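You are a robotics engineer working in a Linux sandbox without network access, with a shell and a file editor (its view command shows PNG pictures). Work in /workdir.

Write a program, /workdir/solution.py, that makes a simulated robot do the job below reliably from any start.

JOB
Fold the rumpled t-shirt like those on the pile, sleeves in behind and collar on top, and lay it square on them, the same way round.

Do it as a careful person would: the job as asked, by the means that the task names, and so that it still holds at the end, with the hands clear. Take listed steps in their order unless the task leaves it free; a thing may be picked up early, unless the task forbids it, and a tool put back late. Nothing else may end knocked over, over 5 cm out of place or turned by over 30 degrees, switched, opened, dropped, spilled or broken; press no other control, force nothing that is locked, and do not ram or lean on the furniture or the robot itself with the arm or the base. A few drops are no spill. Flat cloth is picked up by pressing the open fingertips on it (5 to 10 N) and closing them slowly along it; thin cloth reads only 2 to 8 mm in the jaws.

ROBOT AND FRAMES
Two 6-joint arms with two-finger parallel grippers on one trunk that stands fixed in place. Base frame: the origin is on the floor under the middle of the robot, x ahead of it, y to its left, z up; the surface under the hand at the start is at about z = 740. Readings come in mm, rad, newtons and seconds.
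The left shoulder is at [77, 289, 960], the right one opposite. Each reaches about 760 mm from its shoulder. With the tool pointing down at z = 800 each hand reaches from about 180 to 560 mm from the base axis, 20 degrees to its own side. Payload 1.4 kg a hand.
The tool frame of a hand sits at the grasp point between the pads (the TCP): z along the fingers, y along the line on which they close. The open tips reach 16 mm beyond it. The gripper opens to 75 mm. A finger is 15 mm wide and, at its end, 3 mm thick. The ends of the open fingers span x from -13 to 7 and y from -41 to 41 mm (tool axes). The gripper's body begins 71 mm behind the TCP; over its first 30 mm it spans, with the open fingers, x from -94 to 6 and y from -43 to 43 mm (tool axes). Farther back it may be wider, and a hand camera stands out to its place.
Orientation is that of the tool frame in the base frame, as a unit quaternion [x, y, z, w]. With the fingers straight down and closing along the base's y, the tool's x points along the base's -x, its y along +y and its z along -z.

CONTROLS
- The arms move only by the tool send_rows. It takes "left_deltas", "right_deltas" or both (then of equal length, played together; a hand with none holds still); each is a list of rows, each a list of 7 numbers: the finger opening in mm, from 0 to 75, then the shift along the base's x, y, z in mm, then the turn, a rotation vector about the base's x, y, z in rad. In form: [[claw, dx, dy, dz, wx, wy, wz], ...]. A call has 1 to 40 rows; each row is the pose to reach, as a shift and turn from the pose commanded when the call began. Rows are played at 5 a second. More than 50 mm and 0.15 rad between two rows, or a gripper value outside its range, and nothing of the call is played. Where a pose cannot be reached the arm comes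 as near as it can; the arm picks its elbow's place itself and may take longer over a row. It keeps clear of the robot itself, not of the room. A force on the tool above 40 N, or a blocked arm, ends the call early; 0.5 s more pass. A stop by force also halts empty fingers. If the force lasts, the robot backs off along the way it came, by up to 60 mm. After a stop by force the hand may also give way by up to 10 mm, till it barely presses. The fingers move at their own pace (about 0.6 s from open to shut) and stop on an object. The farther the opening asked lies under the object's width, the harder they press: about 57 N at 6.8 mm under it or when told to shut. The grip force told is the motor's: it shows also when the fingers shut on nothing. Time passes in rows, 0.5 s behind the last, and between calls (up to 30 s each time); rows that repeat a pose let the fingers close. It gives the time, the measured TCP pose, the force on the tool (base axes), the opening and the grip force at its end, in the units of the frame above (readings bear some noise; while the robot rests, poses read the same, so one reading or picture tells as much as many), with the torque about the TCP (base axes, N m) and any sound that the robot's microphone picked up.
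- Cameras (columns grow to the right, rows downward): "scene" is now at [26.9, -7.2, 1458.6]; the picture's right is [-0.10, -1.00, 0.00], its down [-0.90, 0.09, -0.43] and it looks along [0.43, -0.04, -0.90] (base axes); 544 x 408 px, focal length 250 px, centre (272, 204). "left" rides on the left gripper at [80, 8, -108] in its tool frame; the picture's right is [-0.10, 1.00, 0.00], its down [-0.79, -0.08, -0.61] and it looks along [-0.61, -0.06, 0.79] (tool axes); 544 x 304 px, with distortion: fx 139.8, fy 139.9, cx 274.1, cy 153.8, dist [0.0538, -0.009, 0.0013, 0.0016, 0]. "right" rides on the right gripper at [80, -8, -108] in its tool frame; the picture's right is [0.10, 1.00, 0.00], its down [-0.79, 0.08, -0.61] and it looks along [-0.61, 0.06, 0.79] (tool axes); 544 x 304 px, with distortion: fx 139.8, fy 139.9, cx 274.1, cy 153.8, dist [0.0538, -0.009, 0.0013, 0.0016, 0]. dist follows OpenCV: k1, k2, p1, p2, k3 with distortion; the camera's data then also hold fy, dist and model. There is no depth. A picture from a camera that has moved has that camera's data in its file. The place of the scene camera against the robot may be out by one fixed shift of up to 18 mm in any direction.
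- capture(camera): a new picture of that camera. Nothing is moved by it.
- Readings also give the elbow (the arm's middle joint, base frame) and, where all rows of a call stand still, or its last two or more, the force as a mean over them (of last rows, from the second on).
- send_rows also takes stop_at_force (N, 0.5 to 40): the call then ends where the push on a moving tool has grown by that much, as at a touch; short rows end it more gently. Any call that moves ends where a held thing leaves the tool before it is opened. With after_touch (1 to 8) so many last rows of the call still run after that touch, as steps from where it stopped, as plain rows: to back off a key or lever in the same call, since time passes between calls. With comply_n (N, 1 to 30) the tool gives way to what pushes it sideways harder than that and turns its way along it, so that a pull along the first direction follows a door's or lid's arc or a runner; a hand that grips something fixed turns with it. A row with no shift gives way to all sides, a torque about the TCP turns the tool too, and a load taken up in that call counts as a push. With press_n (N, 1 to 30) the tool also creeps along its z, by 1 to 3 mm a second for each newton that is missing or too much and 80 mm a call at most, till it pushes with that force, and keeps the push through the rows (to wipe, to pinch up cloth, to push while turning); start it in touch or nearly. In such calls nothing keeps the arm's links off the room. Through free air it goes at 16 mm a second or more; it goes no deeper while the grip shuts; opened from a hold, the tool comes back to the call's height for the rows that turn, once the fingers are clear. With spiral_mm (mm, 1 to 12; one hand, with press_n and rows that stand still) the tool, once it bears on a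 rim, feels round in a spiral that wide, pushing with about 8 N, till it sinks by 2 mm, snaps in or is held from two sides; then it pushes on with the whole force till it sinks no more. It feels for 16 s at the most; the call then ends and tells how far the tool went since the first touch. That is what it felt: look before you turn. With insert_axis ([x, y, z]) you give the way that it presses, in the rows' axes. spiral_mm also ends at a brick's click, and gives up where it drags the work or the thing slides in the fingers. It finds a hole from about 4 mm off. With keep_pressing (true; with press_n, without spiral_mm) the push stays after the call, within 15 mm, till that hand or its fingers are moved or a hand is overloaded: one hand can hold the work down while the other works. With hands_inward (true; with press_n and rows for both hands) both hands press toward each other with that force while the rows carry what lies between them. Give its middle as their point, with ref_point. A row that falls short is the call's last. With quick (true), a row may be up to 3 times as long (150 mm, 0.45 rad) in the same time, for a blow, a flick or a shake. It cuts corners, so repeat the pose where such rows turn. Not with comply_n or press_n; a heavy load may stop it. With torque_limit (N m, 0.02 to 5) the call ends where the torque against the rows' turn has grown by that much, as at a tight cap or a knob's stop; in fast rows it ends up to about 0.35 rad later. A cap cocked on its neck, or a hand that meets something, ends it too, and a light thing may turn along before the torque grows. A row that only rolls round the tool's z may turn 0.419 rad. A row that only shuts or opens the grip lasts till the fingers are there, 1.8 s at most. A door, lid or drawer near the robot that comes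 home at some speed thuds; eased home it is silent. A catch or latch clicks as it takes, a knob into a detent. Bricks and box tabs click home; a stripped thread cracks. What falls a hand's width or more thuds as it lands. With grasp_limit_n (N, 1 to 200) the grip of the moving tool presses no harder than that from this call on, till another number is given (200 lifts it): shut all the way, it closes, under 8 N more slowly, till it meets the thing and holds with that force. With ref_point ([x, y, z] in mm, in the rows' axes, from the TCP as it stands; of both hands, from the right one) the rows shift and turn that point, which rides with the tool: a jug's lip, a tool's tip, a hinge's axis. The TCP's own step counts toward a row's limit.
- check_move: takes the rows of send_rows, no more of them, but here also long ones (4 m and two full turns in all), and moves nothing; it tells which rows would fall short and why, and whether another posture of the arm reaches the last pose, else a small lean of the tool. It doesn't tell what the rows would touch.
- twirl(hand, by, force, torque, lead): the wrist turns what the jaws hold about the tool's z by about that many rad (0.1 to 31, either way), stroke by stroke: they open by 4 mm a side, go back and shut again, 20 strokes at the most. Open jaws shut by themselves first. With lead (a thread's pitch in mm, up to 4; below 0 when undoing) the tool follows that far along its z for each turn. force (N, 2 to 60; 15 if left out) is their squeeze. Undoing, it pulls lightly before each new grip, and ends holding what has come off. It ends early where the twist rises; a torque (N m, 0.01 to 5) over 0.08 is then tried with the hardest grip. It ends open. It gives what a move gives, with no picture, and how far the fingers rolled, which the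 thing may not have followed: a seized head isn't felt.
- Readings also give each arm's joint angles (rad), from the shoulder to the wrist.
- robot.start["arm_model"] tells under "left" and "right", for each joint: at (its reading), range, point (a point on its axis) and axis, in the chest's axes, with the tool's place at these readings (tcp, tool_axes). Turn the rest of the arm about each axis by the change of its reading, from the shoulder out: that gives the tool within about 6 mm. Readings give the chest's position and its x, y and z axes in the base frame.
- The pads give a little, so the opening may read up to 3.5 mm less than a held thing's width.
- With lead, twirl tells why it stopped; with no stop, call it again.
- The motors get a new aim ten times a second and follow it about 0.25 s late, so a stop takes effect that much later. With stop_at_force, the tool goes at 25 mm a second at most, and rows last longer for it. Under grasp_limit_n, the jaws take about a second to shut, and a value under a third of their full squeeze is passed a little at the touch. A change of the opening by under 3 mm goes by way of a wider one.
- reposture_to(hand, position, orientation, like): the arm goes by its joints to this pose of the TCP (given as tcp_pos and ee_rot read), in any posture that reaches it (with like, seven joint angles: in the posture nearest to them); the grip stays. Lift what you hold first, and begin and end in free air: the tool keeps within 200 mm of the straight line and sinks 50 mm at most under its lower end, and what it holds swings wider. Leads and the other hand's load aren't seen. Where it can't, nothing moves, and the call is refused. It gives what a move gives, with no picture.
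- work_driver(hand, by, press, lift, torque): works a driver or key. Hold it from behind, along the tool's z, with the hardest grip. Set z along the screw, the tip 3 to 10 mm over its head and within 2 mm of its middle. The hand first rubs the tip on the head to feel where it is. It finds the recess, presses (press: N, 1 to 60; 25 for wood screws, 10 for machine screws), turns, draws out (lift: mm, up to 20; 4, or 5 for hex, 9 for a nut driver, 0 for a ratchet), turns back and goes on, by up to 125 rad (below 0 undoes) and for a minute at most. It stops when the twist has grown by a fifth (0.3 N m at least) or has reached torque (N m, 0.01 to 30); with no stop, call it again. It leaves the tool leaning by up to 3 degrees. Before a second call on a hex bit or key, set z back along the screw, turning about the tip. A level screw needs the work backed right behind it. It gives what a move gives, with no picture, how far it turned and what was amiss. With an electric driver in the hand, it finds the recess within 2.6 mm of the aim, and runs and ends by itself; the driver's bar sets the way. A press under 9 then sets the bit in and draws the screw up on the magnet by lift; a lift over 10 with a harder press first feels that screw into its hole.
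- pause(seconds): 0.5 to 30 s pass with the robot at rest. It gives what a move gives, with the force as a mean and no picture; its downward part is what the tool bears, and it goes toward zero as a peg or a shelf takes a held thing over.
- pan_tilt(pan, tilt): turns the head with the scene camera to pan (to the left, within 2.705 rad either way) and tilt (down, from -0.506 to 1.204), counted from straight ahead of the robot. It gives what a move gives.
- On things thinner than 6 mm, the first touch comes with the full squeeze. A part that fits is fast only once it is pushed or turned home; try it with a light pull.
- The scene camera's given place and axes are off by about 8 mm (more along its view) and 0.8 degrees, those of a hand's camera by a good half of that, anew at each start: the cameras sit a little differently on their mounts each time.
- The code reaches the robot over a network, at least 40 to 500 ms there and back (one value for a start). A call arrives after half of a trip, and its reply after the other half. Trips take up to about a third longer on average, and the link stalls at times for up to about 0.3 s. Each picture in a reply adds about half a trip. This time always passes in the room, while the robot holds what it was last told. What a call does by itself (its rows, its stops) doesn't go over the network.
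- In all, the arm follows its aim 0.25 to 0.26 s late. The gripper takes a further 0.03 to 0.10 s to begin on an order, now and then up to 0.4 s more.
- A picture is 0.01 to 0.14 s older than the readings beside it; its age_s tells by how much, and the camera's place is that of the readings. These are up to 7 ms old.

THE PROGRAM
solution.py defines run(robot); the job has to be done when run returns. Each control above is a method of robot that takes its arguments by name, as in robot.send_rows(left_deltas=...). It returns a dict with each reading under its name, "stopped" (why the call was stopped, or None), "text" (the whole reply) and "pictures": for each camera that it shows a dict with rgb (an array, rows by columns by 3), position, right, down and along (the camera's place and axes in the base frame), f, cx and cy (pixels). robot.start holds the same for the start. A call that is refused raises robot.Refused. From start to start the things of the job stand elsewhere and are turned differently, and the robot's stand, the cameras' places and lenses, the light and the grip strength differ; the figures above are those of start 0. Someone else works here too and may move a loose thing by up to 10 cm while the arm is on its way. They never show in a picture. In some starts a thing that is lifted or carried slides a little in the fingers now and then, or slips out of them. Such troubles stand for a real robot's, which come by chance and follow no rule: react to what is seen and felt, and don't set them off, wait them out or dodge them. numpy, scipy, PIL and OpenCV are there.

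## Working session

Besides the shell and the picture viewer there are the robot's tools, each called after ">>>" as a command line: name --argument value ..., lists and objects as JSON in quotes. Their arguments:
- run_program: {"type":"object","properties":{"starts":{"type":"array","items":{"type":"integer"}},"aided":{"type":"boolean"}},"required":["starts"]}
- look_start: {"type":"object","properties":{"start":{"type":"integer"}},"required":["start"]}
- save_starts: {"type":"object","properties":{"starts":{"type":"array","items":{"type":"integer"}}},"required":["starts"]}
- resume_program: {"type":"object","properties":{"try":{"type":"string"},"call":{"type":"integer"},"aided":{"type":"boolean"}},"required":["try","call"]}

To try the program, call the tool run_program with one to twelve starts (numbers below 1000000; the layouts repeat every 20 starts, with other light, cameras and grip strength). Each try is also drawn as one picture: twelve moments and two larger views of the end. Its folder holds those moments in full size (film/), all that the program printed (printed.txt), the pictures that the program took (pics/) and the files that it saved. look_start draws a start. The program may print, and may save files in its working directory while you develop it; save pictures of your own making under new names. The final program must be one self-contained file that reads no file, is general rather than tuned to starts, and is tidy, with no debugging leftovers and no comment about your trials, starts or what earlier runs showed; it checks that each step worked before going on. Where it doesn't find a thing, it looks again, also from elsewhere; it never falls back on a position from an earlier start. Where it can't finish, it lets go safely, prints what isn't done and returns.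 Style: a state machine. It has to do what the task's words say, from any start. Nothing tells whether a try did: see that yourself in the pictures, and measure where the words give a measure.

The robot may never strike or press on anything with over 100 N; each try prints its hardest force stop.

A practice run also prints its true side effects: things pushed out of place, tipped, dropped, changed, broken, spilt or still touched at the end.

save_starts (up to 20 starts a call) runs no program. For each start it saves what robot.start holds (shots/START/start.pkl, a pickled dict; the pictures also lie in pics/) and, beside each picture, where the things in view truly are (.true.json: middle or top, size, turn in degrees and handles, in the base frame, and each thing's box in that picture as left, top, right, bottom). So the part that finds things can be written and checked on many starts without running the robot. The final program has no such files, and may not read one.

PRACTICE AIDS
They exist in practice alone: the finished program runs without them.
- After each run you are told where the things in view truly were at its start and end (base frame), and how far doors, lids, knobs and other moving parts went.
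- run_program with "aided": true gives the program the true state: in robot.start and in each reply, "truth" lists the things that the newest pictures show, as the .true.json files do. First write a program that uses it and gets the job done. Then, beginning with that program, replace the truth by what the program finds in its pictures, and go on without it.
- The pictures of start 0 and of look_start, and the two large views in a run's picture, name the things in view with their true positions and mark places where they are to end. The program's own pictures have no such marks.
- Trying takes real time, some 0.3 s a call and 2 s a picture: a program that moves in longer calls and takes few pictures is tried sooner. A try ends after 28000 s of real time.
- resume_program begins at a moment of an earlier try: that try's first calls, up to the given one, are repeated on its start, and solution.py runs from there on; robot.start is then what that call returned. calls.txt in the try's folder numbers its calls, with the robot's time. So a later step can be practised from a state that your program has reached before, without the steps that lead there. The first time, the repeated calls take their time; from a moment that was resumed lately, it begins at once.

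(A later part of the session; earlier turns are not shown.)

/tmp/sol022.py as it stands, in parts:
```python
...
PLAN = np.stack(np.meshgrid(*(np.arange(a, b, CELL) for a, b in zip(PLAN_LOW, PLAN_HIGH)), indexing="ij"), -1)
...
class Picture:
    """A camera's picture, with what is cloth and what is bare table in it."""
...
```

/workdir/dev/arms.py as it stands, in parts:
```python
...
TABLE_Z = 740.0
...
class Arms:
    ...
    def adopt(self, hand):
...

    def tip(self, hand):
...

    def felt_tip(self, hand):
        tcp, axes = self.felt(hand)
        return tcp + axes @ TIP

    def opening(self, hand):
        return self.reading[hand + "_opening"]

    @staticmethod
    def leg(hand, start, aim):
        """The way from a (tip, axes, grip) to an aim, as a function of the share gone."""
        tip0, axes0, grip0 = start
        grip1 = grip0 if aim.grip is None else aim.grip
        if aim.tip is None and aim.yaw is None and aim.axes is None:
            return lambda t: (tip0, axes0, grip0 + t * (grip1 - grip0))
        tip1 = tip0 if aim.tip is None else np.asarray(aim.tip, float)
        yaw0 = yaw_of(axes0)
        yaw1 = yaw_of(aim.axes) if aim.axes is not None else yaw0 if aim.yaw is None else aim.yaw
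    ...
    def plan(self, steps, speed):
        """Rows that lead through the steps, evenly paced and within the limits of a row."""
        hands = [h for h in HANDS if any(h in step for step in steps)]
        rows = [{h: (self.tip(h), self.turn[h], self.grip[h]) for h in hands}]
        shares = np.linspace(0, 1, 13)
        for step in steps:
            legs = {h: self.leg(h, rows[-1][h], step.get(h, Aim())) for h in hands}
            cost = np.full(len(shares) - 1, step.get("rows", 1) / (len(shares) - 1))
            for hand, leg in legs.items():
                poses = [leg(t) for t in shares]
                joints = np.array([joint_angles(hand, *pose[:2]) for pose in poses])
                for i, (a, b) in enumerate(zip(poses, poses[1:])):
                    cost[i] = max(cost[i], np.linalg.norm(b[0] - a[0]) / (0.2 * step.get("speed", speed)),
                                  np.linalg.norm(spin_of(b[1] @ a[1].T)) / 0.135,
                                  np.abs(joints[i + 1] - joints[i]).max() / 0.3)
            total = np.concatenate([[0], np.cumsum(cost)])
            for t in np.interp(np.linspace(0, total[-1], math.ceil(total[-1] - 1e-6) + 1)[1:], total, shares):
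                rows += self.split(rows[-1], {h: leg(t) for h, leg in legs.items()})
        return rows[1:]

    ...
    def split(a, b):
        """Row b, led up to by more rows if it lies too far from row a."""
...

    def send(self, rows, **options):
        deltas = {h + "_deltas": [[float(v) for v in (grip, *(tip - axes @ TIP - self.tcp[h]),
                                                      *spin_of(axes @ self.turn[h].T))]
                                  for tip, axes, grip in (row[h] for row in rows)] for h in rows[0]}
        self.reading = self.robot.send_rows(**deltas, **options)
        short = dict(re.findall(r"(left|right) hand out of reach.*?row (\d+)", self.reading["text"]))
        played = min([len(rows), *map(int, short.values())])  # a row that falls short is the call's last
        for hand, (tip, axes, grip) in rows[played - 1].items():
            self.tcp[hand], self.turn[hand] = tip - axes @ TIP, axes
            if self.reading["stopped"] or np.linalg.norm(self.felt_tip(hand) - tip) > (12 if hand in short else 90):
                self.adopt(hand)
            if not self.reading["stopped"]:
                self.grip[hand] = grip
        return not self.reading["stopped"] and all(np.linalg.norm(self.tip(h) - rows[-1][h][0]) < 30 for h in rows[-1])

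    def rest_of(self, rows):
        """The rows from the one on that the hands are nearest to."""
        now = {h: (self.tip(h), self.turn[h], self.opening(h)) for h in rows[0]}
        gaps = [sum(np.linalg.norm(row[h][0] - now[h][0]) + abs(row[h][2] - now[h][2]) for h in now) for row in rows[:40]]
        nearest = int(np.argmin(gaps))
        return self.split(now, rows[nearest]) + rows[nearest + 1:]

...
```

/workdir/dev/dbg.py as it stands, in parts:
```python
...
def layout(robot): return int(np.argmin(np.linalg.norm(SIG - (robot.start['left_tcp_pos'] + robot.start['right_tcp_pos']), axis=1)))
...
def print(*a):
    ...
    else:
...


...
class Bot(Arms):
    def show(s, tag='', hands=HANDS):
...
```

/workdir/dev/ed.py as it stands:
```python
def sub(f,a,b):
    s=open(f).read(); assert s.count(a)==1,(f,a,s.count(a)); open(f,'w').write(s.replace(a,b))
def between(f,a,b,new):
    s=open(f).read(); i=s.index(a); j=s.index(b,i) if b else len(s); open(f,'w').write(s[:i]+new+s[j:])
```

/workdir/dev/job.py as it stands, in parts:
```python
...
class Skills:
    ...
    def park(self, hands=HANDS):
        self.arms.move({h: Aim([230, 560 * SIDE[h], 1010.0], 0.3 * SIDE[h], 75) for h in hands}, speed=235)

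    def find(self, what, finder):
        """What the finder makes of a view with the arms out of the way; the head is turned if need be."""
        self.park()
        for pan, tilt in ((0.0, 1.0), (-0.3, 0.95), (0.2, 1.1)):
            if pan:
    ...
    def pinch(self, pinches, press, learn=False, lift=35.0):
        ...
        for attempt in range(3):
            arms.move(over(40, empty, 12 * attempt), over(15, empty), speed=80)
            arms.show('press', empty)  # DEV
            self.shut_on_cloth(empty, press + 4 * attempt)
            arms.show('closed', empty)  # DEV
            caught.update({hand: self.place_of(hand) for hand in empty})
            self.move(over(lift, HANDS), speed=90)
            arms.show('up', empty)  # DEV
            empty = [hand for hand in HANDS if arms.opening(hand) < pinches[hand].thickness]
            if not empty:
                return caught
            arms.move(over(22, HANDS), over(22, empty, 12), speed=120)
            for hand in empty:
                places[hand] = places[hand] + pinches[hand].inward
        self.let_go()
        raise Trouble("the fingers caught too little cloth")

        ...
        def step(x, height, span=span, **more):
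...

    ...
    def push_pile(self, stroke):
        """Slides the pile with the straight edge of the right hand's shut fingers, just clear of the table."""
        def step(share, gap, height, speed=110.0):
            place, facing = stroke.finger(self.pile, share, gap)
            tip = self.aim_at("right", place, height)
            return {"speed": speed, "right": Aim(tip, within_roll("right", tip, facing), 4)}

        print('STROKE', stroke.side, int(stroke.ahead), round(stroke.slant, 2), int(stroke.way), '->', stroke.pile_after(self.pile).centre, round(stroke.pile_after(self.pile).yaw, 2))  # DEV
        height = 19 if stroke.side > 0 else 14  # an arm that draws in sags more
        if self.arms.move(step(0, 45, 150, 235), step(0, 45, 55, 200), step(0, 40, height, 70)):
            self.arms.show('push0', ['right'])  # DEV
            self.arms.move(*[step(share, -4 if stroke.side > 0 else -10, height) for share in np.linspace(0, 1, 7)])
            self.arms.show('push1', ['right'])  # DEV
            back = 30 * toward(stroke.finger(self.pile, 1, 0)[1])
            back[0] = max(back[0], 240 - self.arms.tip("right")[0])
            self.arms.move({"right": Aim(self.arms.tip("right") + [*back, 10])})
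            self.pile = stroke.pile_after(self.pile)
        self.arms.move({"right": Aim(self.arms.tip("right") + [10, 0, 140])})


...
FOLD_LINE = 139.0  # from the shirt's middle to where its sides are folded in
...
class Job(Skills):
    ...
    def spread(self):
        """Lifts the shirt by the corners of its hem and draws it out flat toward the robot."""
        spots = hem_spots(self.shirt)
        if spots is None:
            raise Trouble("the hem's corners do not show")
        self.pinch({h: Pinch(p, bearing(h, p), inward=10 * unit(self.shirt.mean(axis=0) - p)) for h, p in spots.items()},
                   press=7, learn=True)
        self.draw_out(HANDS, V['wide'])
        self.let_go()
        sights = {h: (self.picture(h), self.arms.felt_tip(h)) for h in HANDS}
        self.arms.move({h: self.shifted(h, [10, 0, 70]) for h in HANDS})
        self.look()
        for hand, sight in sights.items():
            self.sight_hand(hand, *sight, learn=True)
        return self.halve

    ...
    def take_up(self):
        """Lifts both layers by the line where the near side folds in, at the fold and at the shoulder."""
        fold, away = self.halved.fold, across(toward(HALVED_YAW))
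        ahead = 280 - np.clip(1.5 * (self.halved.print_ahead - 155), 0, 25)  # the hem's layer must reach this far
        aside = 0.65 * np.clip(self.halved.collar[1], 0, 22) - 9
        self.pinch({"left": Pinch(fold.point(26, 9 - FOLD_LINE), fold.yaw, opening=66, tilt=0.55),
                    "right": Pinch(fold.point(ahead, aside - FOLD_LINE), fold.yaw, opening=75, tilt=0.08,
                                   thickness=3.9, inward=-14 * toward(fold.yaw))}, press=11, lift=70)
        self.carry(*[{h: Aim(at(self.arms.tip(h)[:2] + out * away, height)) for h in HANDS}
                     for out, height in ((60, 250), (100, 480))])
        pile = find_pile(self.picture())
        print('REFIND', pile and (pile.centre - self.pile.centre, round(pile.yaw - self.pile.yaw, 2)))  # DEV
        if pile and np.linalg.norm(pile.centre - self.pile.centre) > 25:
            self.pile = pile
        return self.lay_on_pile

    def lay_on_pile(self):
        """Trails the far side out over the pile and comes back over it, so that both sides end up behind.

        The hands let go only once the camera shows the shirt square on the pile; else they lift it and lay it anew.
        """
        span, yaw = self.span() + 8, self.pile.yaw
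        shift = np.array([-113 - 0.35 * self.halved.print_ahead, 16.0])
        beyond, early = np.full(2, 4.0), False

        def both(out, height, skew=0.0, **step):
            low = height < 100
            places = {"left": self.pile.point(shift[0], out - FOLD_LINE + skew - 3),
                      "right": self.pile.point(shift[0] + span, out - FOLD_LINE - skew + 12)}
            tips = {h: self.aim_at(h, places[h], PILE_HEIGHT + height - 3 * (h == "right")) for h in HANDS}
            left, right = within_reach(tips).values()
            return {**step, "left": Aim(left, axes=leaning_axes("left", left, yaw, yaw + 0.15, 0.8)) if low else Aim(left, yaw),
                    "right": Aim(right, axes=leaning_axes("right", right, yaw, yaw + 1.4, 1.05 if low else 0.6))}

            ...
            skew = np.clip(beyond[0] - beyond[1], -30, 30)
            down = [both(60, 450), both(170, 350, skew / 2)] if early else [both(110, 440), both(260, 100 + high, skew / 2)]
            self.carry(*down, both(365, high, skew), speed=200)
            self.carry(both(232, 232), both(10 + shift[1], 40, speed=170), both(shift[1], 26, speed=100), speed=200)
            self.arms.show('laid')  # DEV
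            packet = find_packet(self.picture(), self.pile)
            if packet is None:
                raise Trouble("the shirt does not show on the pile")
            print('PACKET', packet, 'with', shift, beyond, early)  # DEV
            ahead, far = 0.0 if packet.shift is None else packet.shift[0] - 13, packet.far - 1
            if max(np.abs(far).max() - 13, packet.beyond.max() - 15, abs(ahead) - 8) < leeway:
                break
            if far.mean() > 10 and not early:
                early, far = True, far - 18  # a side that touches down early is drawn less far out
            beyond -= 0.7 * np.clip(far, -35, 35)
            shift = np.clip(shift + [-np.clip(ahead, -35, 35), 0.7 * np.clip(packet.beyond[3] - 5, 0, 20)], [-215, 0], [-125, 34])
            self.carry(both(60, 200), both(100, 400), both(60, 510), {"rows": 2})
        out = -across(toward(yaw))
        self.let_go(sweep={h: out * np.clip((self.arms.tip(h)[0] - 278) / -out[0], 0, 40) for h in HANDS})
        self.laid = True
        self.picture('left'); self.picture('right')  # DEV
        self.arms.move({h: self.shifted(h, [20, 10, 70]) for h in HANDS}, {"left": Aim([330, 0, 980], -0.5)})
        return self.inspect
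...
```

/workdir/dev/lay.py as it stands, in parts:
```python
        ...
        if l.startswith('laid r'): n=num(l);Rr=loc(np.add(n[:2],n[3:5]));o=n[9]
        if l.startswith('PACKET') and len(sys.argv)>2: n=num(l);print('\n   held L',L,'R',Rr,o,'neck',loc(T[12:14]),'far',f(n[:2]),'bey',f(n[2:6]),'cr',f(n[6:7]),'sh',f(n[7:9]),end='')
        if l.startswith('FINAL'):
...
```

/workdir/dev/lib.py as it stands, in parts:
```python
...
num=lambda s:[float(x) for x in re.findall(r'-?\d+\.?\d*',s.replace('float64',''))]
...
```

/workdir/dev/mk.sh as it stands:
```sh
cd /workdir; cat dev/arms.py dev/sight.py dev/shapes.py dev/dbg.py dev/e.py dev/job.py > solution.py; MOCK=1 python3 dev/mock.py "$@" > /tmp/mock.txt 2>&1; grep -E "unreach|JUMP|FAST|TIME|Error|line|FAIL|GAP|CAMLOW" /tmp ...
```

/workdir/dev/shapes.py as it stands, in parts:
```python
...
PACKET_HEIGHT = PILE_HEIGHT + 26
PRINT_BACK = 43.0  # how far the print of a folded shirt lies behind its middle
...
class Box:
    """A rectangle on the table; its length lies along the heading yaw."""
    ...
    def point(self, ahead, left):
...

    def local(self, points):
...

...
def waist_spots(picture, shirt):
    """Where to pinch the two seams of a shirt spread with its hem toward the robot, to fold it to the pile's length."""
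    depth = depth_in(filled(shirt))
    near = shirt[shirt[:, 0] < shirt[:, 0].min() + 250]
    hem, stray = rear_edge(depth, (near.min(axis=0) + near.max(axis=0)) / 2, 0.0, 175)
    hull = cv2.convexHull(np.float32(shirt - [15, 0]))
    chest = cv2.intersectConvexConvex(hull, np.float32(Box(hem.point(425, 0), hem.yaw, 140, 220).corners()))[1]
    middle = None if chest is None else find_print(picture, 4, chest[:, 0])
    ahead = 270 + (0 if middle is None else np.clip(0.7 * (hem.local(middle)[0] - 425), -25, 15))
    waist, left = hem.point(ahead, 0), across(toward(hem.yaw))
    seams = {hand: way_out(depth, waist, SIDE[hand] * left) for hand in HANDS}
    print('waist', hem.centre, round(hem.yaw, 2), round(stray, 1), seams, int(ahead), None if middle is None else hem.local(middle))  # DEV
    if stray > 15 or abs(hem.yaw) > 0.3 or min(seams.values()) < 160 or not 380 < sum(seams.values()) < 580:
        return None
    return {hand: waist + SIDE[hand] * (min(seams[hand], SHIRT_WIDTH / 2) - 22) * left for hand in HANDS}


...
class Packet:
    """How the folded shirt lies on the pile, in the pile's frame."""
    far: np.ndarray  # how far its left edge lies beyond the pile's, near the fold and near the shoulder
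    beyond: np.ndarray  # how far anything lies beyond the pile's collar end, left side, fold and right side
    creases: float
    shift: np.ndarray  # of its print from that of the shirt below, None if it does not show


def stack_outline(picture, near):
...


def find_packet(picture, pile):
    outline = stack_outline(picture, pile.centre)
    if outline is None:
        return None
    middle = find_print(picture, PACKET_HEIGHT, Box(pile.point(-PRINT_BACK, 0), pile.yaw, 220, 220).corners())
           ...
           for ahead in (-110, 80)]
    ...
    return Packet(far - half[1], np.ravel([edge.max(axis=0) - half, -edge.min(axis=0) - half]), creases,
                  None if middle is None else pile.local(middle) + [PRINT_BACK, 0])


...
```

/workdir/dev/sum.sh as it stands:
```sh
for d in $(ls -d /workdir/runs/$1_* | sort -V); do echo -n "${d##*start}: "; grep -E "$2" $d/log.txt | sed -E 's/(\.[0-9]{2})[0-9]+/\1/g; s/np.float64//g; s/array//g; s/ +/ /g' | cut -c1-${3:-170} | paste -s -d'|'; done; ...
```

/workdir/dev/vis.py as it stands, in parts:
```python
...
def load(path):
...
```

```bash
cd /workdir && grep -h -E "^(press|closed|up|top|stop|hang|laid) l" runs/032_start88/log.txt | cut -c1-100; echo;  grep -h -E "^(press|closed|up|top|stop|hang|laid|push.) r" runs/032_start92/log.txt | cut -c1-100; echo; grep -h -E "^top" runs/032_start*/log.txt | paste - - | cut -c1-170; sh dev/sum.sh 032 "reg" | cut -c1-330
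```

```text
press l [677  68 755] err [0 0 2] F [-4  2  3] open 60.1 0.1
closed l [695  59 754] err [0 0 0] F [-3  0  9] open 1.8 52.3
up l [677  68 775] err [ -7   3 -18] F [ 8 -3  0] open 1.8 52.0
press l [668  63 755] err [-1  5 -1] F [-7  4 11] open 71.9 0.1
closed l [673  63 751] err [0 0 0] F [ 0 -1 12] open 2.0 26.9
up l [668  63 775] err [-10   5 -19] F [ 5 -2  1] open 2.0 27.2
top l [ 630  233 1460] err [-20  -1 -32] F [ 0 -4  1] open 2.0 26.5
stop l [261 222 744] err [0 0 0] F [ 0 -1  1] open 24.0 0.2
press l [517 156 755] err [-2 19 -4] F [0 1 2] open 60.1 0.0
closed l [515 171 741] err [0 0 0] F [ 3 -1  9] open 6.8 5.9
up l [517 156 775] err [ 3  2 -7] F [-4  2  0] open 3.1 53.9
hang l [ 677  -86 1180] err [-2 -1 -9] F [-9  2  0] open 3.1 54.2
press l [332 281 755] err [-5  4 -5] F [-1  0  8] open 66.2 0.0
closed l [337 281 748] err [0 0 0] F [-3  0 15] open 4.4 51.0
up l [332 281 810] err [ 0  2 -5] F [ 0  0 -1] open 4.4 50.9
hang l [ 362 -265 1289] err [ -5   7 -10] F [ 0  0 -1] open 4.0 48.9
laid l [ 325 -288  805] err [-3  1  1] F [-2  7  2] open 4.0 48.8
hang l [ 364 -267 1289] err [ -2   2 -19] F [ 1  0 -2] open 3.7 48.6
laid l [ 330 -288  805] err [1 2 2] F [1 1 3] open 3.7 48.0

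press r [ 602 -248  755] err [0 0 2] F [-8  0  1] open 60.0 0.1
closed r [ 607 -243  742] err [0 0 0] F [-8  0  8] open 3.0 57.9
up r [ 602 -248  775] err [ -2  -1 -12] F [ 0  0 -2] open 3.0 58.2
top r [ 630 -233 1460] err [  0   4 -18] F [-4  2 -4] open 2.7 58.0
press r [ 512 -179  755] err [-5 -6 -4] F [ 0 -1  1] open 60.0 0.0
closed r [ 505 -182  741] err [0 0 0] F [-3  1  8] open 4.2 43.8
up r [ 512 -179  775] err [  3   0 -11] F [ 2  1 -2] open 4.2 43.6
hang r [ 294 -214 1180] err [ 8 -1 -1] F [ 3  2 -2] open 4.2 43.5
push0 r [ 455 -671  754] err [ 0  0 -5] F [-6  6  1] open 3.0 0.1
push1 r [ 405 -369  754] err [-3 -5 -8] F [ 3 -2 -1] open 3.0 0.0
press r [370  44 755] err [ 1 -4 -3] F [0 0 2] open 75.0 0.0
stop r [372  47 746] err [0 0 0] F [1 0 3] open 21.9 0.0
closed r [373  48 747] err [0 0 0] F [2 1 4] open 8.4 8.5
up r [370  44 810] err [ 0  0 -5] F [ 0  0 -2] open 8.1 7.7
hang r [ 568 -467 1286] err [-3  0 -1] F [-6  6 -6] open 8.1 8.0
laid r [ 531 -491  802] err [-1 -1 -2] F [0 1 3] open 7.8 7.0
hang r [ 572 -474 1286] err [ 0 -2 -7] F [ 5 -3  2] open 7.8 7.0
laid r [ 536 -498  802] err [-2 -1 -1] F [0 0 1] open 7.8 6.7
push0 r [ 636 -127  759] err [-2  0  0] F [-8 -2  1] open 3.3 0.1
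push1 r [ 395 -339  759] err [ 7 10 -1] F [2 7 8] open 3.3 0.0
push0 r [ 470 -660  754] err [-2  0  0] F [-3  2  1] open 4.2 0.1
push1 r [ 421 -495  754] err [-7 -5 -4] F [ 1 -5  0] open 4.2 0.1
push0 r [ 601 -224  759] err [-2  0  1] F [-1  1  2] open 3.6 0.0
push1 r [ 501 -353  759] err [6 9 0] F [4 5 5] open 3.6 0.0

top l [ 630  233 1460] err [-20  -1 -32] F [ 0 -4  1] open 2.0 26.5	top r [ 630 -233 1460] err [  4   7 -23] F [-4  3 -3] open 4.0 47.9
top l [ 630  223 1460] err [  0  -6 -25] F [-6 -1 -4] open 2.4 53.2	top r [ 630 -223 1460] err [ 10   2 -26] F [-6  2 -5] open 3.1 53.3
top l [ 630  267 1460] err [  3  -1 -15] F [-1 -2  1] open 2.9 49.0	top r [ 630 -178 1460] err [  7   5 -19] F [-6  1 -5] open 3.5 57.9
top l [ 630  223 1460] err [-13  -3 -30] F [ 0 -2  1] open 3.5 50.5	top r [ 630 -223 1460] err [  7   9 -19] F [-5  2 -4] open 3.3 58.1
top l [ 630  233 1460] err [-13   0 -26] F [ 0 -3  2] open 2.7 57.9	top r [ 630 -233 1460] err [  0   4 -18] F [-4  2 -4] open 2.7 58.0
top l [ 630  233 1460] err [  4  -7 -25] F [-6 -2 -5] open 2.8 46.9	top r [ 630 -233 1460] err [ 10   9 -27] F [-6  3 -6] open 3.9 56.7
top l [ 630  223 1460] err [  6  -6 -19] F [-6 -1 -5] open 3.0 38.9	top r [ 630 -223 1460] err [  9   5 -20] F [-5  1 -6] open 3.3 40.2
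top l [ 630  233 1460] err [ -1  -1 -28] F [ 0 -3  0] open 2.0 50.9	top r [ 630 -233 1460] err [  9   7 -22] F [-5  2 -6] open 3.8 50.7
top l [ 630  233 1460] err [ -9  -6 -26] F [-3 -3 -1] open 3.1 60.2	top r [ 630 -233 1460] err [ -2   9 -22] F [-6  2 -4] open 3.4 60.3
top l [ 630  233 1460] err [-10  -6 -39] F [ 0 -4  1] open 3.2 50.7	top r [ 630 -233 1460] err [  8  10 -25] F [-5  4 -6] open 3.2 59.6
top l [ 630  223 1460] err [-11   4 -29] F [ 0 -2  2] open 3.2 56.1	top r [ 630 -223 1460] err [  4   0 -19] F [-2  2 -1] open 3.2 48.9
top l [ 630  223 1460] err [ -4  -3 -27] F [-1 -1  0] open 2.8 38.0	top r [ 630 -223 1460] err [  9   3 -25] F [-5  2 -6] open 3.4 56.8
88:  reg l [0. 0.] [-2.3 6.3] 1.0| reg r [-1.7 5.2] [18.1 4.8] 1.0| reg l [5.5 6.6] [14. 11.6] 1.0| reg r [16.6 7.4] [16.3 7.8] 1.0| reg l [11.4 9.4] [14.3 11. ] 1.0| reg r [15.5 6.8] [22.1 2.5] 0.98| reg l [11.8 10.1] [23.3 9. ] 0.86| reg r [15.3 8.7] [20.5 15.2] 1.0
89:  reg l [0. 0.] [-14.4 8.1] 1.0| reg r [-11.4 6.8] [ 7.6 -11.8] 1.0| reg l [-8.6 4.9] [-7. 12.7] 1.0| reg r [ 2.9 -3.9] [ 3. -8.3] 1.0| reg l [-7.9 7.9] [-7.8 9.6] 1.0| reg r [ 2.3 -7.3] [ 11.4 -16.3] 1.0| reg l [-8.7 9. ] [-2.5 5.7] 0.96| reg r [ 2.2 -1.6] [-0.9 7.4] 1.0
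90:  reg l [0. 0.] [ 23.7 -25.8] 1.0| reg r [ 18.9 -21.3] [ 12.5 -41.3] 1.0| reg l [ 19.2 -26.4] [ 21.5 -19.1] 1.0| reg r [ 15. -33.5] [ 5.8 -42.2] 0.94| reg l [ 20.7 -24.2] [ 28.2 -19.3] 0.9| reg r [ 10.6 -38.2] [ 10.5 -46.2] 1.0| reg l [ 20.1 -23.1] [ 21.5 -21.5] 0.97| reg r [ 13.3 -36.1] [ 1.4 -39.1] 0.65
91:  reg l [0. 0.] [ 0.1 -9.7] 1.0| reg r [ 0.2 -8.1] [ 14.6 -11.4] 1.0| reg l [ 4.8 -8.9] [17.7 -5.9] 1.0| reg r [15.3 -9.1] [ 18.8 -15.8] 1.0| reg l [13.1 -7.5] [15.7 -7.3] 1.0| reg r [ 15.1 -12.4] [ 16.9 -13.3] 1.0| reg l [14.3 -7.3] [22.4 6.8] 0.67| reg r [ 16.7 -10.7] [23.4 -9.1] 1.0
92:  reg l [0. 0.] [-9.6 2.2] 1.0| reg r [-6.8 2. ] [0.3 2.3] 1.0| reg l [-5.1 2.5] [-2.9 -2.4] 1.0| reg r [-0.3 1. ] [ 2.5 -10. ] 1.0| reg l [-3.7 -0.2] [-0.6 2.3] 1.0| reg r [ 0.7 -2.6] [-3. -2.7] 1.0| reg l [-3.5 -1.7] [-1.5 -7.8] 1.0| reg r [ 0.7 -3. ] [ 0.2 -8. ] 0.83
93:  reg l [0. 0.] [14.3 11.1] 1.0| reg r [11.2 9.1] [15.1 6.1] 1.0| reg l [13.1 9.8] [12.7 18.2] 1.0| reg r [14. 8.6] [15.9 8.3] 1.0| reg l [13.1 13.2] [15.9 18.6] 1.0| reg r [14.9 7.3] [12.9 7.5] 1.0| reg l [12.6 14.5] [17.4 19.4] 1.0| reg r [14.7 10. ] [14.9 20.5] 1.0
94:  reg l [0. 0.] [-12.6 -12.9] 1.0| reg r [ -9.2 -10.5] [-15.2 -11. ] 1.0| reg l [-11.7 -11.8] [ -6. -10.8] 0.98| reg r [-12.1 -11. ] [-12.1 -12. ] 1.0| reg l [ -8.6 -11.4] [ -8.9 -12.7] 1.0| reg r [-12.9 -11.6] [-14.1 -15.9] 1.0| reg l [ -7.5 -11.1] [ 5.1 -20.4] 0.65| reg r [-11. -11.8] [-5. -9.6] 1.0
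95:  reg l [0. 0.] [-11.4 9.8] 1.0| reg r [-9. 8.2] [-15.5 22.9] 1.0| reg l [-10.4 10.2] [-10.4 9.7] 1.0| reg r [-13.1 17.7] [-11.5 15.4] 1.0| reg l [-10.4 10. ] [-8.7 14.9] 1.0| reg r [-12.1 16.6] [-14.1 18.6] 1.0| reg l [-9.9 9.3] [-5.3 12.7] 1.0| reg r [-12.3 14. ] [-6.7 11.2] 1.0
96:  reg l [0. 0.] [-8.4 -0.5] 1.0| reg r [-6.1 -0.2] [-7. 2.2] 1.0| reg l [-6.7 0. ] [ 3.5 12.8] 1.0| reg r [-3.3 5. ] [ 2.1 -0.5] 1.0| reg l [-0.3 6. ] [0.9 9. ] 1.0| reg r [-1.7 0.4] [ 5.4 -4.9] 0.94| reg l [1. 7.3] [2.2 7.3] 1.0| reg r [0.2 2.4] [-6.5 -2.9] 0.63
97:  reg l [0. 0.] [-8.7 -8.9] 1.0| reg r [-6. -7.3] [ 2. -13.4] 1.0| reg l [-3.9 -8.6] [ 4.1 -4.7] 0.99| reg r [ 2.9 -10.4] [ 2.4 -15.2] 1.0| reg l [ 1.2 -6.9] [ 0.9 -5.7] 1.0| reg r [ 1.7 -12.8] [ 3.3 -13. ] 1.0| reg l [ 1.8 -6.5] [ 6.7 -11.5] 0.89| reg r [ 3.1 -11.1] [ 2.4 -9.9] 1.0
98:  reg l [0. 0.] [-7.9 0. ] 1.0| reg r [-5.8 0.1] [-4.7 -3.1] 1.0| reg l [-6.2 -0.2] [ 0.8 11. ] 1.0| reg r [-2.8 1. ] [-2.8 -8. ] 1.0| reg l [-2.1 4.7] [-2.1 7.1] 1.0| reg r [-3.5 -4.1] [ -2.5 -10.6] 1.0| reg l [-1.7 5.8] [ 5.1 13.8] 1.0| reg r [-1.7 -1.8] [ 8.6 -14.1] 0.75
99:  reg l [0. 0.] [ 5.1 16.1] 1.0| reg r [ 3.6 13.2] [-4.3 13.4] 1.0| reg l [ 1.9 14.3] [ 9.6 18.3] 1.0| reg r [-0.4 13.2] [1.8 9. ] 1.0| reg l [ 6.3 16.6] [ 1.8 23.2] 1.0| reg r [-0.1 11.3] [-1. 9.5] 1.0| reg l [ 7.2 16.9] [18.9 8.7] 1.0| reg r [ 2.2 11.6] [10.1 7. ] 0.95
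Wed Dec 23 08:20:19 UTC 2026
```

```bash
cd /workdir && cat > dev/t_fs.py <<'E'
import sys;sys.path.insert(0,'/workdir/dev')
from lib import *
import builtins
A=[]
for run in sys.argv[1:]:
  for d in sorted(glob.glob(f'/workdir/runs/{run}_*')):
    ps=sorted(glob.glob(d+'/pics/*_scene.png'));i=0
    for l in open(d+'/log.txt'):
        n=num(l)
        if l.startswith(('  truth','  pic')): i+=1;T=n
        if l.startswith('  PILE'): P=n[:4]
        if l.startswith('LOOK'): pile=Box(np.array(n[:2]),n[2],372,286)
        if l.startswith('PACKET'):
            p=Picture(load(ps[i]));a=np.radians(P[3]);R=np.array([[np.cos(a),np.sin(a)],[-np.sin(a),np.cos(a)]]);loc=lambda p:R@(np.array(p[:2])-P[:2])
            C=np.array([loc(T[16+3*j:18+3*j]) for j in range(4)]);c=lambda u,v:C[np.argmax(C@[u,v])]
            e=pile.local(stack_outline(p,pile.centre));fs=e[e[:,1]>108,0].max();ff=e[e[:,1]>90,0].min()
            # print angle from the white lettering
            m=pile.point(n[7]-43,n[8]);ink=np.clip(-p.plan(p.tint,PACKET_HEIGHT)-0.08,0,0.4);L=Box(m,pile.yaw,0,0).local(PLAN)
            w=ink*(np.abs(L[...,1])<80)*(L[...,0]>-50)*(L[...,0]<85);pts=L[w>0];ww=w[w>0]
            best=max(np.arange(-0.35,0.35,0.01),key=lambda s:np.sum(gaussian_filter1d(np.histogram(pts[:,0]-s*pts[:,1],np.arange(-90,120,1.),weights=ww)[0],1.5)**2))
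            A.append([c(-1,1)[0],c(-1,-1)[0],c(1,1)[0],c(1,-1)[0],fs,ff,n[7],best*280]);builtins.print(d[-2:],np.int_(A[-1]))
A=np.array(A);np.save('/tmp/A.npy',A)
sh=(A[:,0]-A[:,1]+A[:,2]-A[:,3])/2
for name,X in dict(fs=A[:,4]-A[:,6],ang=A[:,7],ff=A[:,5]-A[:,6]).items(): builtins.print(name,np.corrcoef(X,sh)[0,1],np.polyfit(X,sh,1).tolist())
X=np.column_stack([A[:,4:8],np.ones(len(A))])
for name,y in dict(shear=sh,far=(A[:,0]+A[:,2])/2,near=(A[:,1]+A[:,3])/2).items():
    k=np.linalg.lstsq(X,y,rcond=None)[0];builtins.print(name,k.round(2).tolist(),y.mean(),y.std(),(y-X@k).std())
E
python3 dev/t_fs.py 025 026 032 | paste - - -
```

```text
52 [-157 -186  143  144  153 -173   20   81]	52 [-175 -203  134  128  147 -173    2   72]	53 [-143 -195  165  125  184 -174   23    2]
53 [-168 -200  165  124  181 -174   21  -19]	54 [-189 -195  161  136  162 -171   20  -30]	56 [-159 -190  153  151  156 -171   23   33]
56 [-180 -205  141  137  144 -172    7   11]	57 [-127 -175  176  154  185 -174   29   44]	57 [-158 -206  147  115  146 -174   -2   47]
57 [-159 -202  141  121  151 -174   -1   30]	58 [-151 -180  172  182  185 -179   27   33]	58 [-177 -209  147  159  166 -179    5   33]
59 [-156 -206  128  121  134 -173    7   56]	59 [-156 -199  135  131  134 -173   17   47]	59 [-174 -201  135  124  139 -173   12   47]
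60 [-156 -179  167  171  188 -173   41   89]	60 [-202 -213  126  137  158 -184    5   95]	61 [-147 -189  145  134  176 -176   23   50]
61 [-153 -207  118  119  147 -176    6   50]	61 [-160 -204  129  121  155 -175   13   50]	62 [-151 -198  157  127  190 -174   17   39]
63 [-158 -184  181  140  191 -176   33   42]	63 [-174 -207  143  119  176 -176    6   28]	64 [-194 -221  144  102  133 -172   -8  -61]
64 [-191 -196  160  117  151 -169    9  -39]	65 [-269 -217  112  101  121 -263  -23  -69]	65 [-259 -186  141  138  142 -251   10  -69]
65 [-247 -183  148  141  147 -243   11  -78]	66 [-164 -204  149  125  126 -173   11   42]	66 [-169 -200  147  123  140 -173    7   25]
67 [-197 -198  133  129  138 -174   -3   64]	67 [-179 -181  151  147  167 -175   10   36]	69 [-181 -194  151  125  153 -172   12  -16]
69 [-180 -193  150  125  164 -172   12   16]	69 [-178 -195  139  128  166 -172   15   11]	70 [-196 -181  135  163  137 -181    9  -41]
71 [-186 -190  149  123  156 -177   13  -33]	72 [-187 -196  129  126  151 -175   -1   61]	72 [-167 -179  147  141  172 -175    9   84]
73 [-206 -208  138  115  148 -193    1  -50]	73 [-208 -192  145  125  155 -181   12  -47]	74 [-166 -187  171  137  186 -175   23   19]
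74 [-177 -197  163  127  177 -174    7    5]	75 [-211 -201  117  108  122 -185  -16   95]	75 [-202 -171  150  138  154 -174   11   78]
88 [-159 -196  158  130  150 -171    9  -25]	88 [-170 -191  161  139  171 -172   13  -27]	89 [-128 -182  195  132  216 -176   44   47]
89 [-158 -215  150  101  191 -175   10   30]	89 [-156 -207  167  104  196 -175    8   47]	90 [-213 -196  134  127  137 -216   -2   -2]
90 [-205 -184  138  138  151 -209   13   -2]	90 [-205 -183  139  138  154 -220   12   -2]	90 [-204 -182  142  137  155 -218   15   -2]
90 [-204 -184  147  133  157 -209   15   -2]	91 [-179 -191  137  129  137 -173    2   64]	91 [-187 -179  142  142  150 -173   10   42]
92 [-184 -182  140  127  140 -172    4   61]	92 [-179 -174  139  143  149 -173   12   67]	93 [-159 -184  147  130  165 -174   18  -16]
94 [-186 -209  141  120  145 -175    1   95]	94 [-180 -196  147  134  154 -172   14   75]	94 [-183 -195  137  135  154 -171    8   75]
95 [-199 -211  134  113  143 -173    3  -27]	95 [-192 -201  138  125  148 -170    9  -30]	96 [-159 -206  147  122  162 -172   13   28]
97 [-186 -196  146  129  139 -173    9    0]	97 [-182 -191  148  135  146 -173   14   -8]	98 [-206 -207  134  122  141 -175    0   39]
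98 [-190 -191  150  135  160 -175    9   22]	99 [-216 -201  125  132  130 -191   -3    8]	99 [-198 -185  145  151  143 -173   16   28]
fs 0.5039768167457606 [0.6936329477414737, -86.49406772503299]	ang 0.21909937573506932 [0.094285278189311, 12.49137341814734]	ff 0.42638079883226926 [0.4225150661487029, 95.69865658161599]
shear [0.58, 0.59, -0.44, -0.05, 37.12] 14.522697356025958 18.733117442371956 12.246988841746	far [0.38, 0.43, 0.53, 0.01, -3.87] -17.40718827231272 17.811256944068628 7.372869671504658	near [-0.2, -0.16, 0.97, 0.06, -41.0] -31.929885628338678 11.809258419634716 8.395018686716163
```

```bash
cd /workdir && cat > /tmp/ed3.py <<'E'
import sys;sys.path.insert(0,'/workdir/dev')
from ed import *
f='/workdir/dev/arms.py'
sub(f,'''    def send(self, rows, **options):
''','''    def send(self, rows, **options):
        """Gives how many rows were played; none count if the call was stopped or a hand stayed far from its aim."""
''')
sub(f,'''        return not self.reading["stopped"] and all(np.linalg.norm(self.tip(h) - rows[-1][h][0]) < 30 for h in rows[-1])
''','''        arrived = all(np.linalg.norm(self.tip(h) - tip) < 50 for h, (tip, _, _) in rows[played - 1].items())
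        return played if arrived and not self.reading["stopped"] else 0
''')
between(f,'    def rest_of',None,'''    def nearest(self, rows):
        gaps = [sum(np.linalg.norm(tip - self.felt_tip(h)) + abs(grip - self.opening(h)) for h, (tip, _, grip) in row.items())
                for row in rows]
        return int(np.argmin(gaps))

    def move(self, *steps, speed=220.0, **options):
        """Goes through the steps, each a dict of an Aim per hand and maybe its own "speed" or least "rows".

        Tells whether the hands got there. A plain move that the controller breaks off is taken up again.
        """
        rows, refusals = self.plan(steps, speed), 0
        while rows:
            rows[:1] = self.split(self.row(rows[0]), rows[0])
            try:
                played = self.send(rows[:40], **options)
                if not played:
                    return False
            except self.robot.Refused as refusal:
                print('  NOTE refused', refusal, options)  # DEV
                self.reading = {**self.robot.pause(seconds=0.5), "stopped": str(refusal)}
                for hand in rows[0]:
                    self.adopt(hand)
                played, refusals = self.nearest(rows[:40]), refusals + 1
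                if options or refusals > 2:
                    return False
            rows = rows[played:]
        return True
''')
sub(f,'''        rows = [{h: (self.tip(h), self.turn[h], self.grip[h]) for h in hands}]
''','''        rows = [self.row(hands)]
''')
sub(f,'''    @staticmethod
    def leg(''','''    def row(self, hands):
        return {h: (self.tip(h), self.turn[h], self.grip[h]) for h in hands}

    @staticmethod
    def leg(''')
f='/workdir/dev/shapes.py'
sub(f,"ahead = 270 +","ahead = 273 +")
sub(f,'''    creases: float
''','''    creases: float  # DEV
''')
sub(f,'''None if it does not show
''','''None if it does not show
    shoulder: float  # how far ahead its left shoulder reaches
''')
sub(f,'''pile.local(middle) + [PRINT_BACK, 0])
''','''pile.local(middle) + [PRINT_BACK, 0], edge[edge[:, 1] > 108, 0].max(initial=0))
''')
f='/workdir/dev/job.py'
sub(f,'''75) for h in hands}, speed=235)
''','''75) for h in hands}, speed=235)
        self.arms.show('park', hands)  # DEV
        for hand in hands:
            if np.linalg.norm(self.arms.felt_tip(hand) - self.arms.tip(hand)) > 20:
                self.arms.adopt(hand)
''')
sub(f,'''            self.arms.move(*[step(share, -4 if''','''            height = np.clip(height + TABLE_Z + 11 - self.arms.felt_tip("right")[2], 8, height)
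            self.arms.move(step(0, 32, height), *[step(share, -4 if''')
sub(f,'''arms.opening(hand) < pinches[hand].thickness]''','''arms.opening(hand) < max(1.5, (1, 0.85, 0)[attempt] * pinches[hand].thickness)]''')
sub(f,"ahead = 280 - np.clip","ahead = 277 - np.clip")
sub(f,"opening=66, tilt=0.55)","opening=66, tilt=0.55, thickness=2.6)")
sub(f,"thickness=3.9","thickness=4.7")
sub(f,"V['wide']","446")
sub(f,"-113 - 0.35","-105 - 0.35")
sub(f,"beyond, early = np.full(2, 4.0), False","beyond, early, lag = np.full(2, 4.0), False, V['lag']")
sub(f,'''            low = height < 100
            places = {"left": self.pile.point(shift[0], out - FOLD_LINE + skew - 3),
                      "right": self.pile.point(shift[0] + span, out - FOLD_LINE - skew + 12)}''','''            low = height < 100
            along = shift[0] + (lag / 2 if low else -lag / 2)
            places = {"left": self.pile.point(along, out - FOLD_LINE + skew - 3),
                      "right": self.pile.point(along + span, out - FOLD_LINE - skew + 12)}''')
sub(f,"shift, beyond, early)  # DEV","shift, beyond, early, round(lag))  # DEV")
sub(f,"packet.shift[0] - 13","packet.shift[0] - 15")
sub(f,"abs(ahead) - 8) < leeway","abs(ahead) - 8, packet.shoulder - 180) < leeway")
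sub(f,'''            beyond -= 0.7''','''            lag = min(lag + np.clip(packet.shoulder - ahead - 165, 0, 35), 60)
            beyond -= 0.7''')
E
python3 /tmp/ed3.py; cat > dev/e.py <<'E'
V = {}
def variant(robot):
    V.update(lag=[10, 30][layout(robot) % 2])
    print('VAR', layout(robot), V)
E
sed -i "s/'sh',f(n\[7:9\]),end='')/'sh',f(n[7:9]),'fs',f(n[9:10]),'lag',f(n[-1:]),'early'*('True' in l),end='')/" dev/lay.py; sh dev/mk.sh 16; cp dev/job.py dev/job033.py
```

```text
  CAMLOW left 762 [668.7  85.8 755. ]
  CAMLOW left 772 [668.7  85.8 775. ]
  GAP 16 [3 1 9] [667.  358.5 827. ] [255. 266. 827.]
  GAP 24 [4 8 9] [400.2 237.8 990. ] [475.7  20.6 990. ]
  CAMLOW left 764 [ 340. -342.  805.]
  CAMLOW left 763 [ 351.  -338.7  805. ]
  CAMLOW left 762 [ 358.1 -337.6  805. ]
  CAMLOW left 760 [ 359.2 -339.7  805. ]
  CAMLOW left 758 [ 360.4 -341.7  805. ]
  CAMLOW left 758 [ 325.4 -361.   870. ]
TIME 158.29999999999998
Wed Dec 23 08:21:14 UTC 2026
```

>>> run_program --starts '[100,101,102,103,104,105,106,107,108,109,110,111]' --aided true

```text
start 100: the program ran to its end; ended at 176 s after 70 calls; force stops 0; side effects: none; picture: runs/033_start100/film.png
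truly, at the start (base frame, mm): blue t-shirt middle [454.0, 0.0, 753.0], its own corners (two of the hem, then the upper outer ends) [[685.0, 111.0, 742.0], [616.0, -321.0, 742.0], [287.0, -79.0, 741.0], [340.0, -78.0, 751.0]], the middle of its top edge [347.0, 169.0, 747.0], 46% lying open; folded blue t-shirt middle [506.0, -534.0, 769.0], turned -92.0 degrees; folded blue t-shirt middle [511.0, -545.0, 749.0], turned -95.0 degrees
truly, at the end (base frame, mm): blue t-shirt middle [468.0, -515.0, 791.0], its own corners (two of the hem, then the upper outer ends) [[581.0, -511.0, 781.0], [598.0, -514.0, 780.0], [518.0, -438.0, 789.0], [511.0, -550.0, 780.0]], the middle of its top edge [653.0, -484.0, 781.0], 27% lying open; folded blue t-shirt middle [507.0, -525.0, 769.0], turned -86.0 degrees; folded blue t-shirt middle [507.0, -519.0, 749.0], turned -88.0 degrees

start 101: the program ran to its end; ended at 200 s after 73 calls; force stops 0; side effects: none; picture: runs/033_start101/film.png
truly, at the start (base frame, mm): blue t-shirt middle [454.0, 5.0, 753.0], its own corners (two of the hem, then the upper outer ends) [[681.0, 125.0, 742.0], [627.0, -310.0, 742.0], [290.0, -80.0, 741.0], [342.0, -77.0, 751.0]], the middle of its top edge [340.0, 170.0, 747.0], 46% lying open
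truly, at the end (base frame, mm): blue t-shirt middle [440.0, -532.0, 791.0], its own corners (two of the hem, then the upper outer ends) [[564.0, -484.0, 781.0], [595.0, -514.0, 781.0], [524.0, -506.0, 798.0], [414.0, -593.0, 780.0]], the middle of its top edge [603.0, -466.0, 785.0], 27% lying open; folded blue t-shirt middle [454.0, -540.0, 769.0], turned -82.0 degrees; folded blue t-shirt middle [456.0, -536.0, 749.0], turned -86.0 degrees

start 102: the program ran to its end; ended at 179 s after 73 calls; force stops 0; side effects: none; picture: runs/033_start102/film.png
truly, at the start (base frame, mm): blue t-shirt middle [424.0, 10.0, 753.0], its own corners (two of the hem, then the upper outer ends) [[649.0, 134.0, 742.0], [603.0, -302.0, 742.0], [262.0, -78.0, 741.0], [314.0, -74.0, 751.0]], the middle of its top edge [308.0, 173.0, 747.0], 46% lying open
truly, at the end (base frame, mm): blue t-shirt middle [425.0, -549.0, 794.0], its own corners (two of the hem, then the upper outer ends) [[543.0, -464.0, 781.0], [517.0, -550.0, 781.0], [487.0, -587.0, 797.0], [486.0, -568.0, 780.0]], the middle of its top edge [594.0, -503.0, 781.0], 29% lying open; folded blue t-shirt middle [448.0, -537.0, 769.0], turned -80.0 degrees; folded blue t-shirt middle [452.0, -532.0, 749.0], turned -84.0 degrees

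start 103: the program ran to its end; ended at 174 s after 70 calls; force stops 0; side effects: none; picture: runs/033_start103/film.png
truly, at the start (base frame, mm): blue t-shirt middle [385.0, 79.0, 753.0], its own corners (two of the hem, then the upper outer ends) [[630.0, 154.0, 742.0], [496.0, -263.0, 742.0], [208.0, 26.0, 741.0], [260.0, 20.0, 751.0]], the middle of its top edge [304.0, 262.0, 747.0], 46% lying open; folded blue t-shirt middle [393.0, -491.0, 769.0], turned -93.0 degrees; folded blue t-shirt middle [398.0, -503.0, 749.0], turned -95.0 degrees
truly, at the end (base frame, mm): blue t-shirt middle [388.0, -499.0, 792.0], its own corners (two of the hem, then the upper outer ends) [[505.0, -434.0, 781.0], [488.0, -529.0, 781.0], [472.0, -489.0, 789.0], [435.0, -532.0, 780.0]], the middle of its top edge [573.0, -467.0, 781.0], 29% lying open; folded blue t-shirt middle [418.0, -492.0, 769.0], turned -85.0 degrees; folded blue t-shirt middle [421.0, -491.0, 749.0], turned -89.0 degrees

start 104: the program ran to its end; ended at 184 s after 74 calls; force stops 0; side effects: none; picture: runs/033_start104/film.png
truly, at the start (base frame, mm): blue t-shirt middle [421.0, 9.0, 753.0], its own corners (two of the hem, then the upper outer ends) [[653.0, 118.0, 742.0], [579.0, -314.0, 742.0], [253.0, -68.0, 741.0], [305.0, -68.0, 751.0]], the middle of its top edge [315.0, 179.0, 747.0], 46% lying open; folded blue t-shirt middle [512.0, -533.0, 769.0], turned -99.0 degrees; folded blue t-shirt middle [515.0, -542.0, 749.0], turned -102.0 degrees
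truly, at the end (base frame, mm): blue t-shirt middle [485.0, -507.0, 790.0], its own corners (two of the hem, then the upper outer ends) [[606.0, -420.0, 781.0], [586.0, -506.0, 785.0], [585.0, -465.0, 783.0], [512.0, -551.0, 783.0]], the middle of its top edge [672.0, -474.0, 781.0], 30% lying open; folded blue t-shirt middle [518.0, -502.0, 769.0], turned -85.0 degrees; folded blue t-shirt middle [520.0, -500.0, 749.0], turned -89.0 degrees

start 105: the program ran to its end; ended at 168 s after 65 calls; force stops 0; side effects: none; picture: runs/033_start105/film.png
truly, at the start (base frame, mm): blue t-shirt middle [402.0, 6.0, 753.0], its own corners (two of the hem, then the upper outer ends) [[633.0, 118.0, 742.0], [564.0, -315.0, 742.0], [235.0, -73.0, 741.0], [288.0, -72.0, 751.0]], the middle of its top edge [294.0, 175.0, 747.0], 46% lying open; folded blue t-shirt middle [463.0, -537.0, 769.0], turned -76.0 degrees; folded blue t-shirt middle [468.0, -541.0, 749.0], turned -78.0 degrees
truly, at the end (base frame, mm): blue t-shirt middle [442.0, -536.0, 792.0], its own corners (two of the hem, then the upper outer ends) [[516.0, -478.0, 781.0], [566.0, -502.0, 783.0], [490.0, -455.0, 791.0], [481.0, -575.0, 780.0]], the middle of its top edge [613.0, -461.0, 781.0], 29% lying open; folded blue t-shirt middle [462.0, -526.0, 769.0], turned -68.0 degrees; folded blue t-shirt middle [462.0, -533.0, 749.0], turned -72.0 degrees

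start 106: the program ran to its end; ended at 215 s after 81 calls; force stops 0; side effects: none; picture: runs/033_start106/film.png
truly, at the start (base frame, mm): blue t-shirt middle [374.0, 7.0, 753.0], its own corners (two of the hem, then the upper outer ends) [[605.0, 119.0, 742.0], [537.0, -314.0, 742.0], [207.0, -73.0, 741.0], [260.0, -71.0, 751.0]], the middle of its top edge [266.0, 175.0, 747.0], 46% lying open
truly, at the end (base frame, mm): blue t-shirt middle [417.0, -542.0, 791.0], its own corners (two of the hem, then the upper outer ends) [[589.0, -394.0, 770.0], [507.0, -502.0, 781.0], [456.0, -461.0, 794.0], [475.0, -534.0, 787.0]], the middle of its top edge [595.0, -555.0, 784.0], 28% lying open; folded blue t-shirt middle [424.0, -530.0, 769.0], turned -83.0 degrees; folded blue t-shirt middle [426.0, -526.0, 749.0], turned -87.0 degrees

start 107: the program ran to its end; ended at 165 s after 65 calls; force stops 0; side effects: none; picture: runs/033_start107/film.png
truly, at the start (base frame, mm): blue t-shirt middle [475.0, 52.0, 753.0], its own corners (two of the hem, then the upper outer ends) [[710.0, 153.0, 742.0], [624.0, -276.0, 742.0], [305.0, -21.0, 741.0], [357.0, -22.0, 751.0]], the middle of its top edge [374.0, 224.0, 747.0], 45% lying open
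truly, at the end (base frame, mm): blue t-shirt middle [470.0, -487.0, 790.0], its own corners (two of the hem, then the upper outer ends) [[586.0, -443.0, 781.0], [619.0, -504.0, 781.0], [558.0, -440.0, 781.0], [441.0, -508.0, 780.0]], the middle of its top edge [645.0, -474.0, 781.0], 28% lying open; folded blue t-shirt middle [494.0, -495.0, 769.0], turned -89.0 degrees; folded blue t-shirt middle [496.0, -497.0, 749.0], turned -94.0 degrees

start 108: the program ran to its end; ended at 173 s after 70 calls; force stops 0; side effects: none; picture: runs/033_start108/film.png
truly, at the start (base frame, mm): blue t-shirt middle [445.0, 0.0, 753.0], its own corners (two of the hem, then the upper outer ends) [[680.0, 104.0, 742.0], [597.0, -326.0, 742.0], [276.0, -74.0, 741.0], [328.0, -74.0, 751.0]], the middle of its top edge [343.0, 172.0, 747.0], 45% lying open
truly, at the end (base frame, mm): blue t-shirt middle [442.0, -547.0, 791.0], its own corners (two of the hem, then the upper outer ends) [[568.0, -483.0, 782.0], [585.0, -566.0, 781.0], [506.0, -481.0, 796.0], [481.0, -557.0, 780.0]], the middle of its top edge [615.0, -543.0, 782.0], 28% lying open; folded blue t-shirt middle [466.0, -544.0, 769.0], turned -85.0 degrees; folded blue t-shirt middle [469.0, -545.0, 749.0], turned -89.0 degrees

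start 109: the program ran to its end; ended at 170 s after 80 calls; force stops 0; side effects: none; picture: runs/033_start109/film.png
truly, at the start (base frame, mm): blue t-shirt middle [395.0, 51.0, 753.0], its own corners (two of the hem, then the upper outer ends) [[626.0, 163.0, 742.0], [558.0, -270.0, 742.0], [228.0, -28.0, 741.0], [281.0, -27.0, 751.0]], the middle of its top edge [287.0, 220.0, 747.0], 46% lying open
truly, at the end (base frame, mm): blue t-shirt middle [485.0, 192.0, 748.0], its own corners (two of the hem, then the upper outer ends) [[713.0, 93.0, 743.0], [269.0, 15.0, 742.0], [342.0, 62.0, 754.0], [767.0, 237.0, 746.0]], the middle of its top edge [548.0, 23.0, 742.0], 45% lying open; folded blue t-shirt middle [461.0, -474.0, 769.0], turned -91.0 degrees; folded blue t-shirt middle [464.0, -482.0, 749.0], turned -95.0 degrees

start 110: the program ran to its end; ended at 204 s after 80 calls; force stops 0; side effects: none; picture: runs/033_start110/film.png
truly, at the start (base frame, mm): blue t-shirt middle [377.0, 112.0, 753.0], its own corners (two of the hem, then the upper outer ends) [[596.0, 245.0, 742.0], [570.0, -192.0, 742.0], [218.0, 16.0, 741.0], [270.0, 23.0, 751.0]], the middle of its top edge [253.0, 269.0, 747.0], 45% lying open; folded blue t-shirt middle [419.0, -412.0, 769.0], turned -96.0 degrees; folded blue t-shirt middle [423.0, -425.0, 749.0], turned -99.0 degrees
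truly, at the end (base frame, mm): blue t-shirt middle [416.0, -408.0, 790.0], its own corners (two of the hem, then the upper outer ends) [[563.0, -358.0, 781.0], [552.0, -412.0, 781.0], [473.0, -339.0, 791.0], [436.0, -429.0, 780.0]], the middle of its top edge [590.0, -438.0, 783.0], 28% lying open; folded blue t-shirt middle [433.0, -413.0, 769.0], turned -95.0 degrees; folded blue t-shirt middle [436.0, -419.0, 749.0], turned -96.0 degrees

start 111: the program ran to its end; ended at 174 s after 74 calls; force stops 0; side effects: none; picture: runs/033_start111/film.png
truly, at the start (base frame, mm): blue t-shirt middle [431.0, 34.0, 753.0], its own corners (two of the hem, then the upper outer ends) [[674.0, 115.0, 742.0], [550.0, -306.0, 742.0], [255.0, -23.0, 741.0], [307.0, -28.0, 751.0]], the middle of its top edge [346.0, 215.0, 747.0], 46% lying open
truly, at the end (base frame, mm): blue t-shirt middle [448.0, -535.0, 791.0], its own corners (two of the hem, then the upper outer ends) [[556.0, -454.0, 784.0], [560.0, -538.0, 791.0], [524.0, -482.0, 788.0], [512.0, -549.0, 780.0]], the middle of its top edge [630.0, -496.0, 781.0], 30% lying open; folded blue t-shirt middle [470.0, -535.0, 769.0], turned -79.0 degrees; folded blue t-shirt middle [472.0, -530.0, 749.0], turned -83.0 degrees
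```

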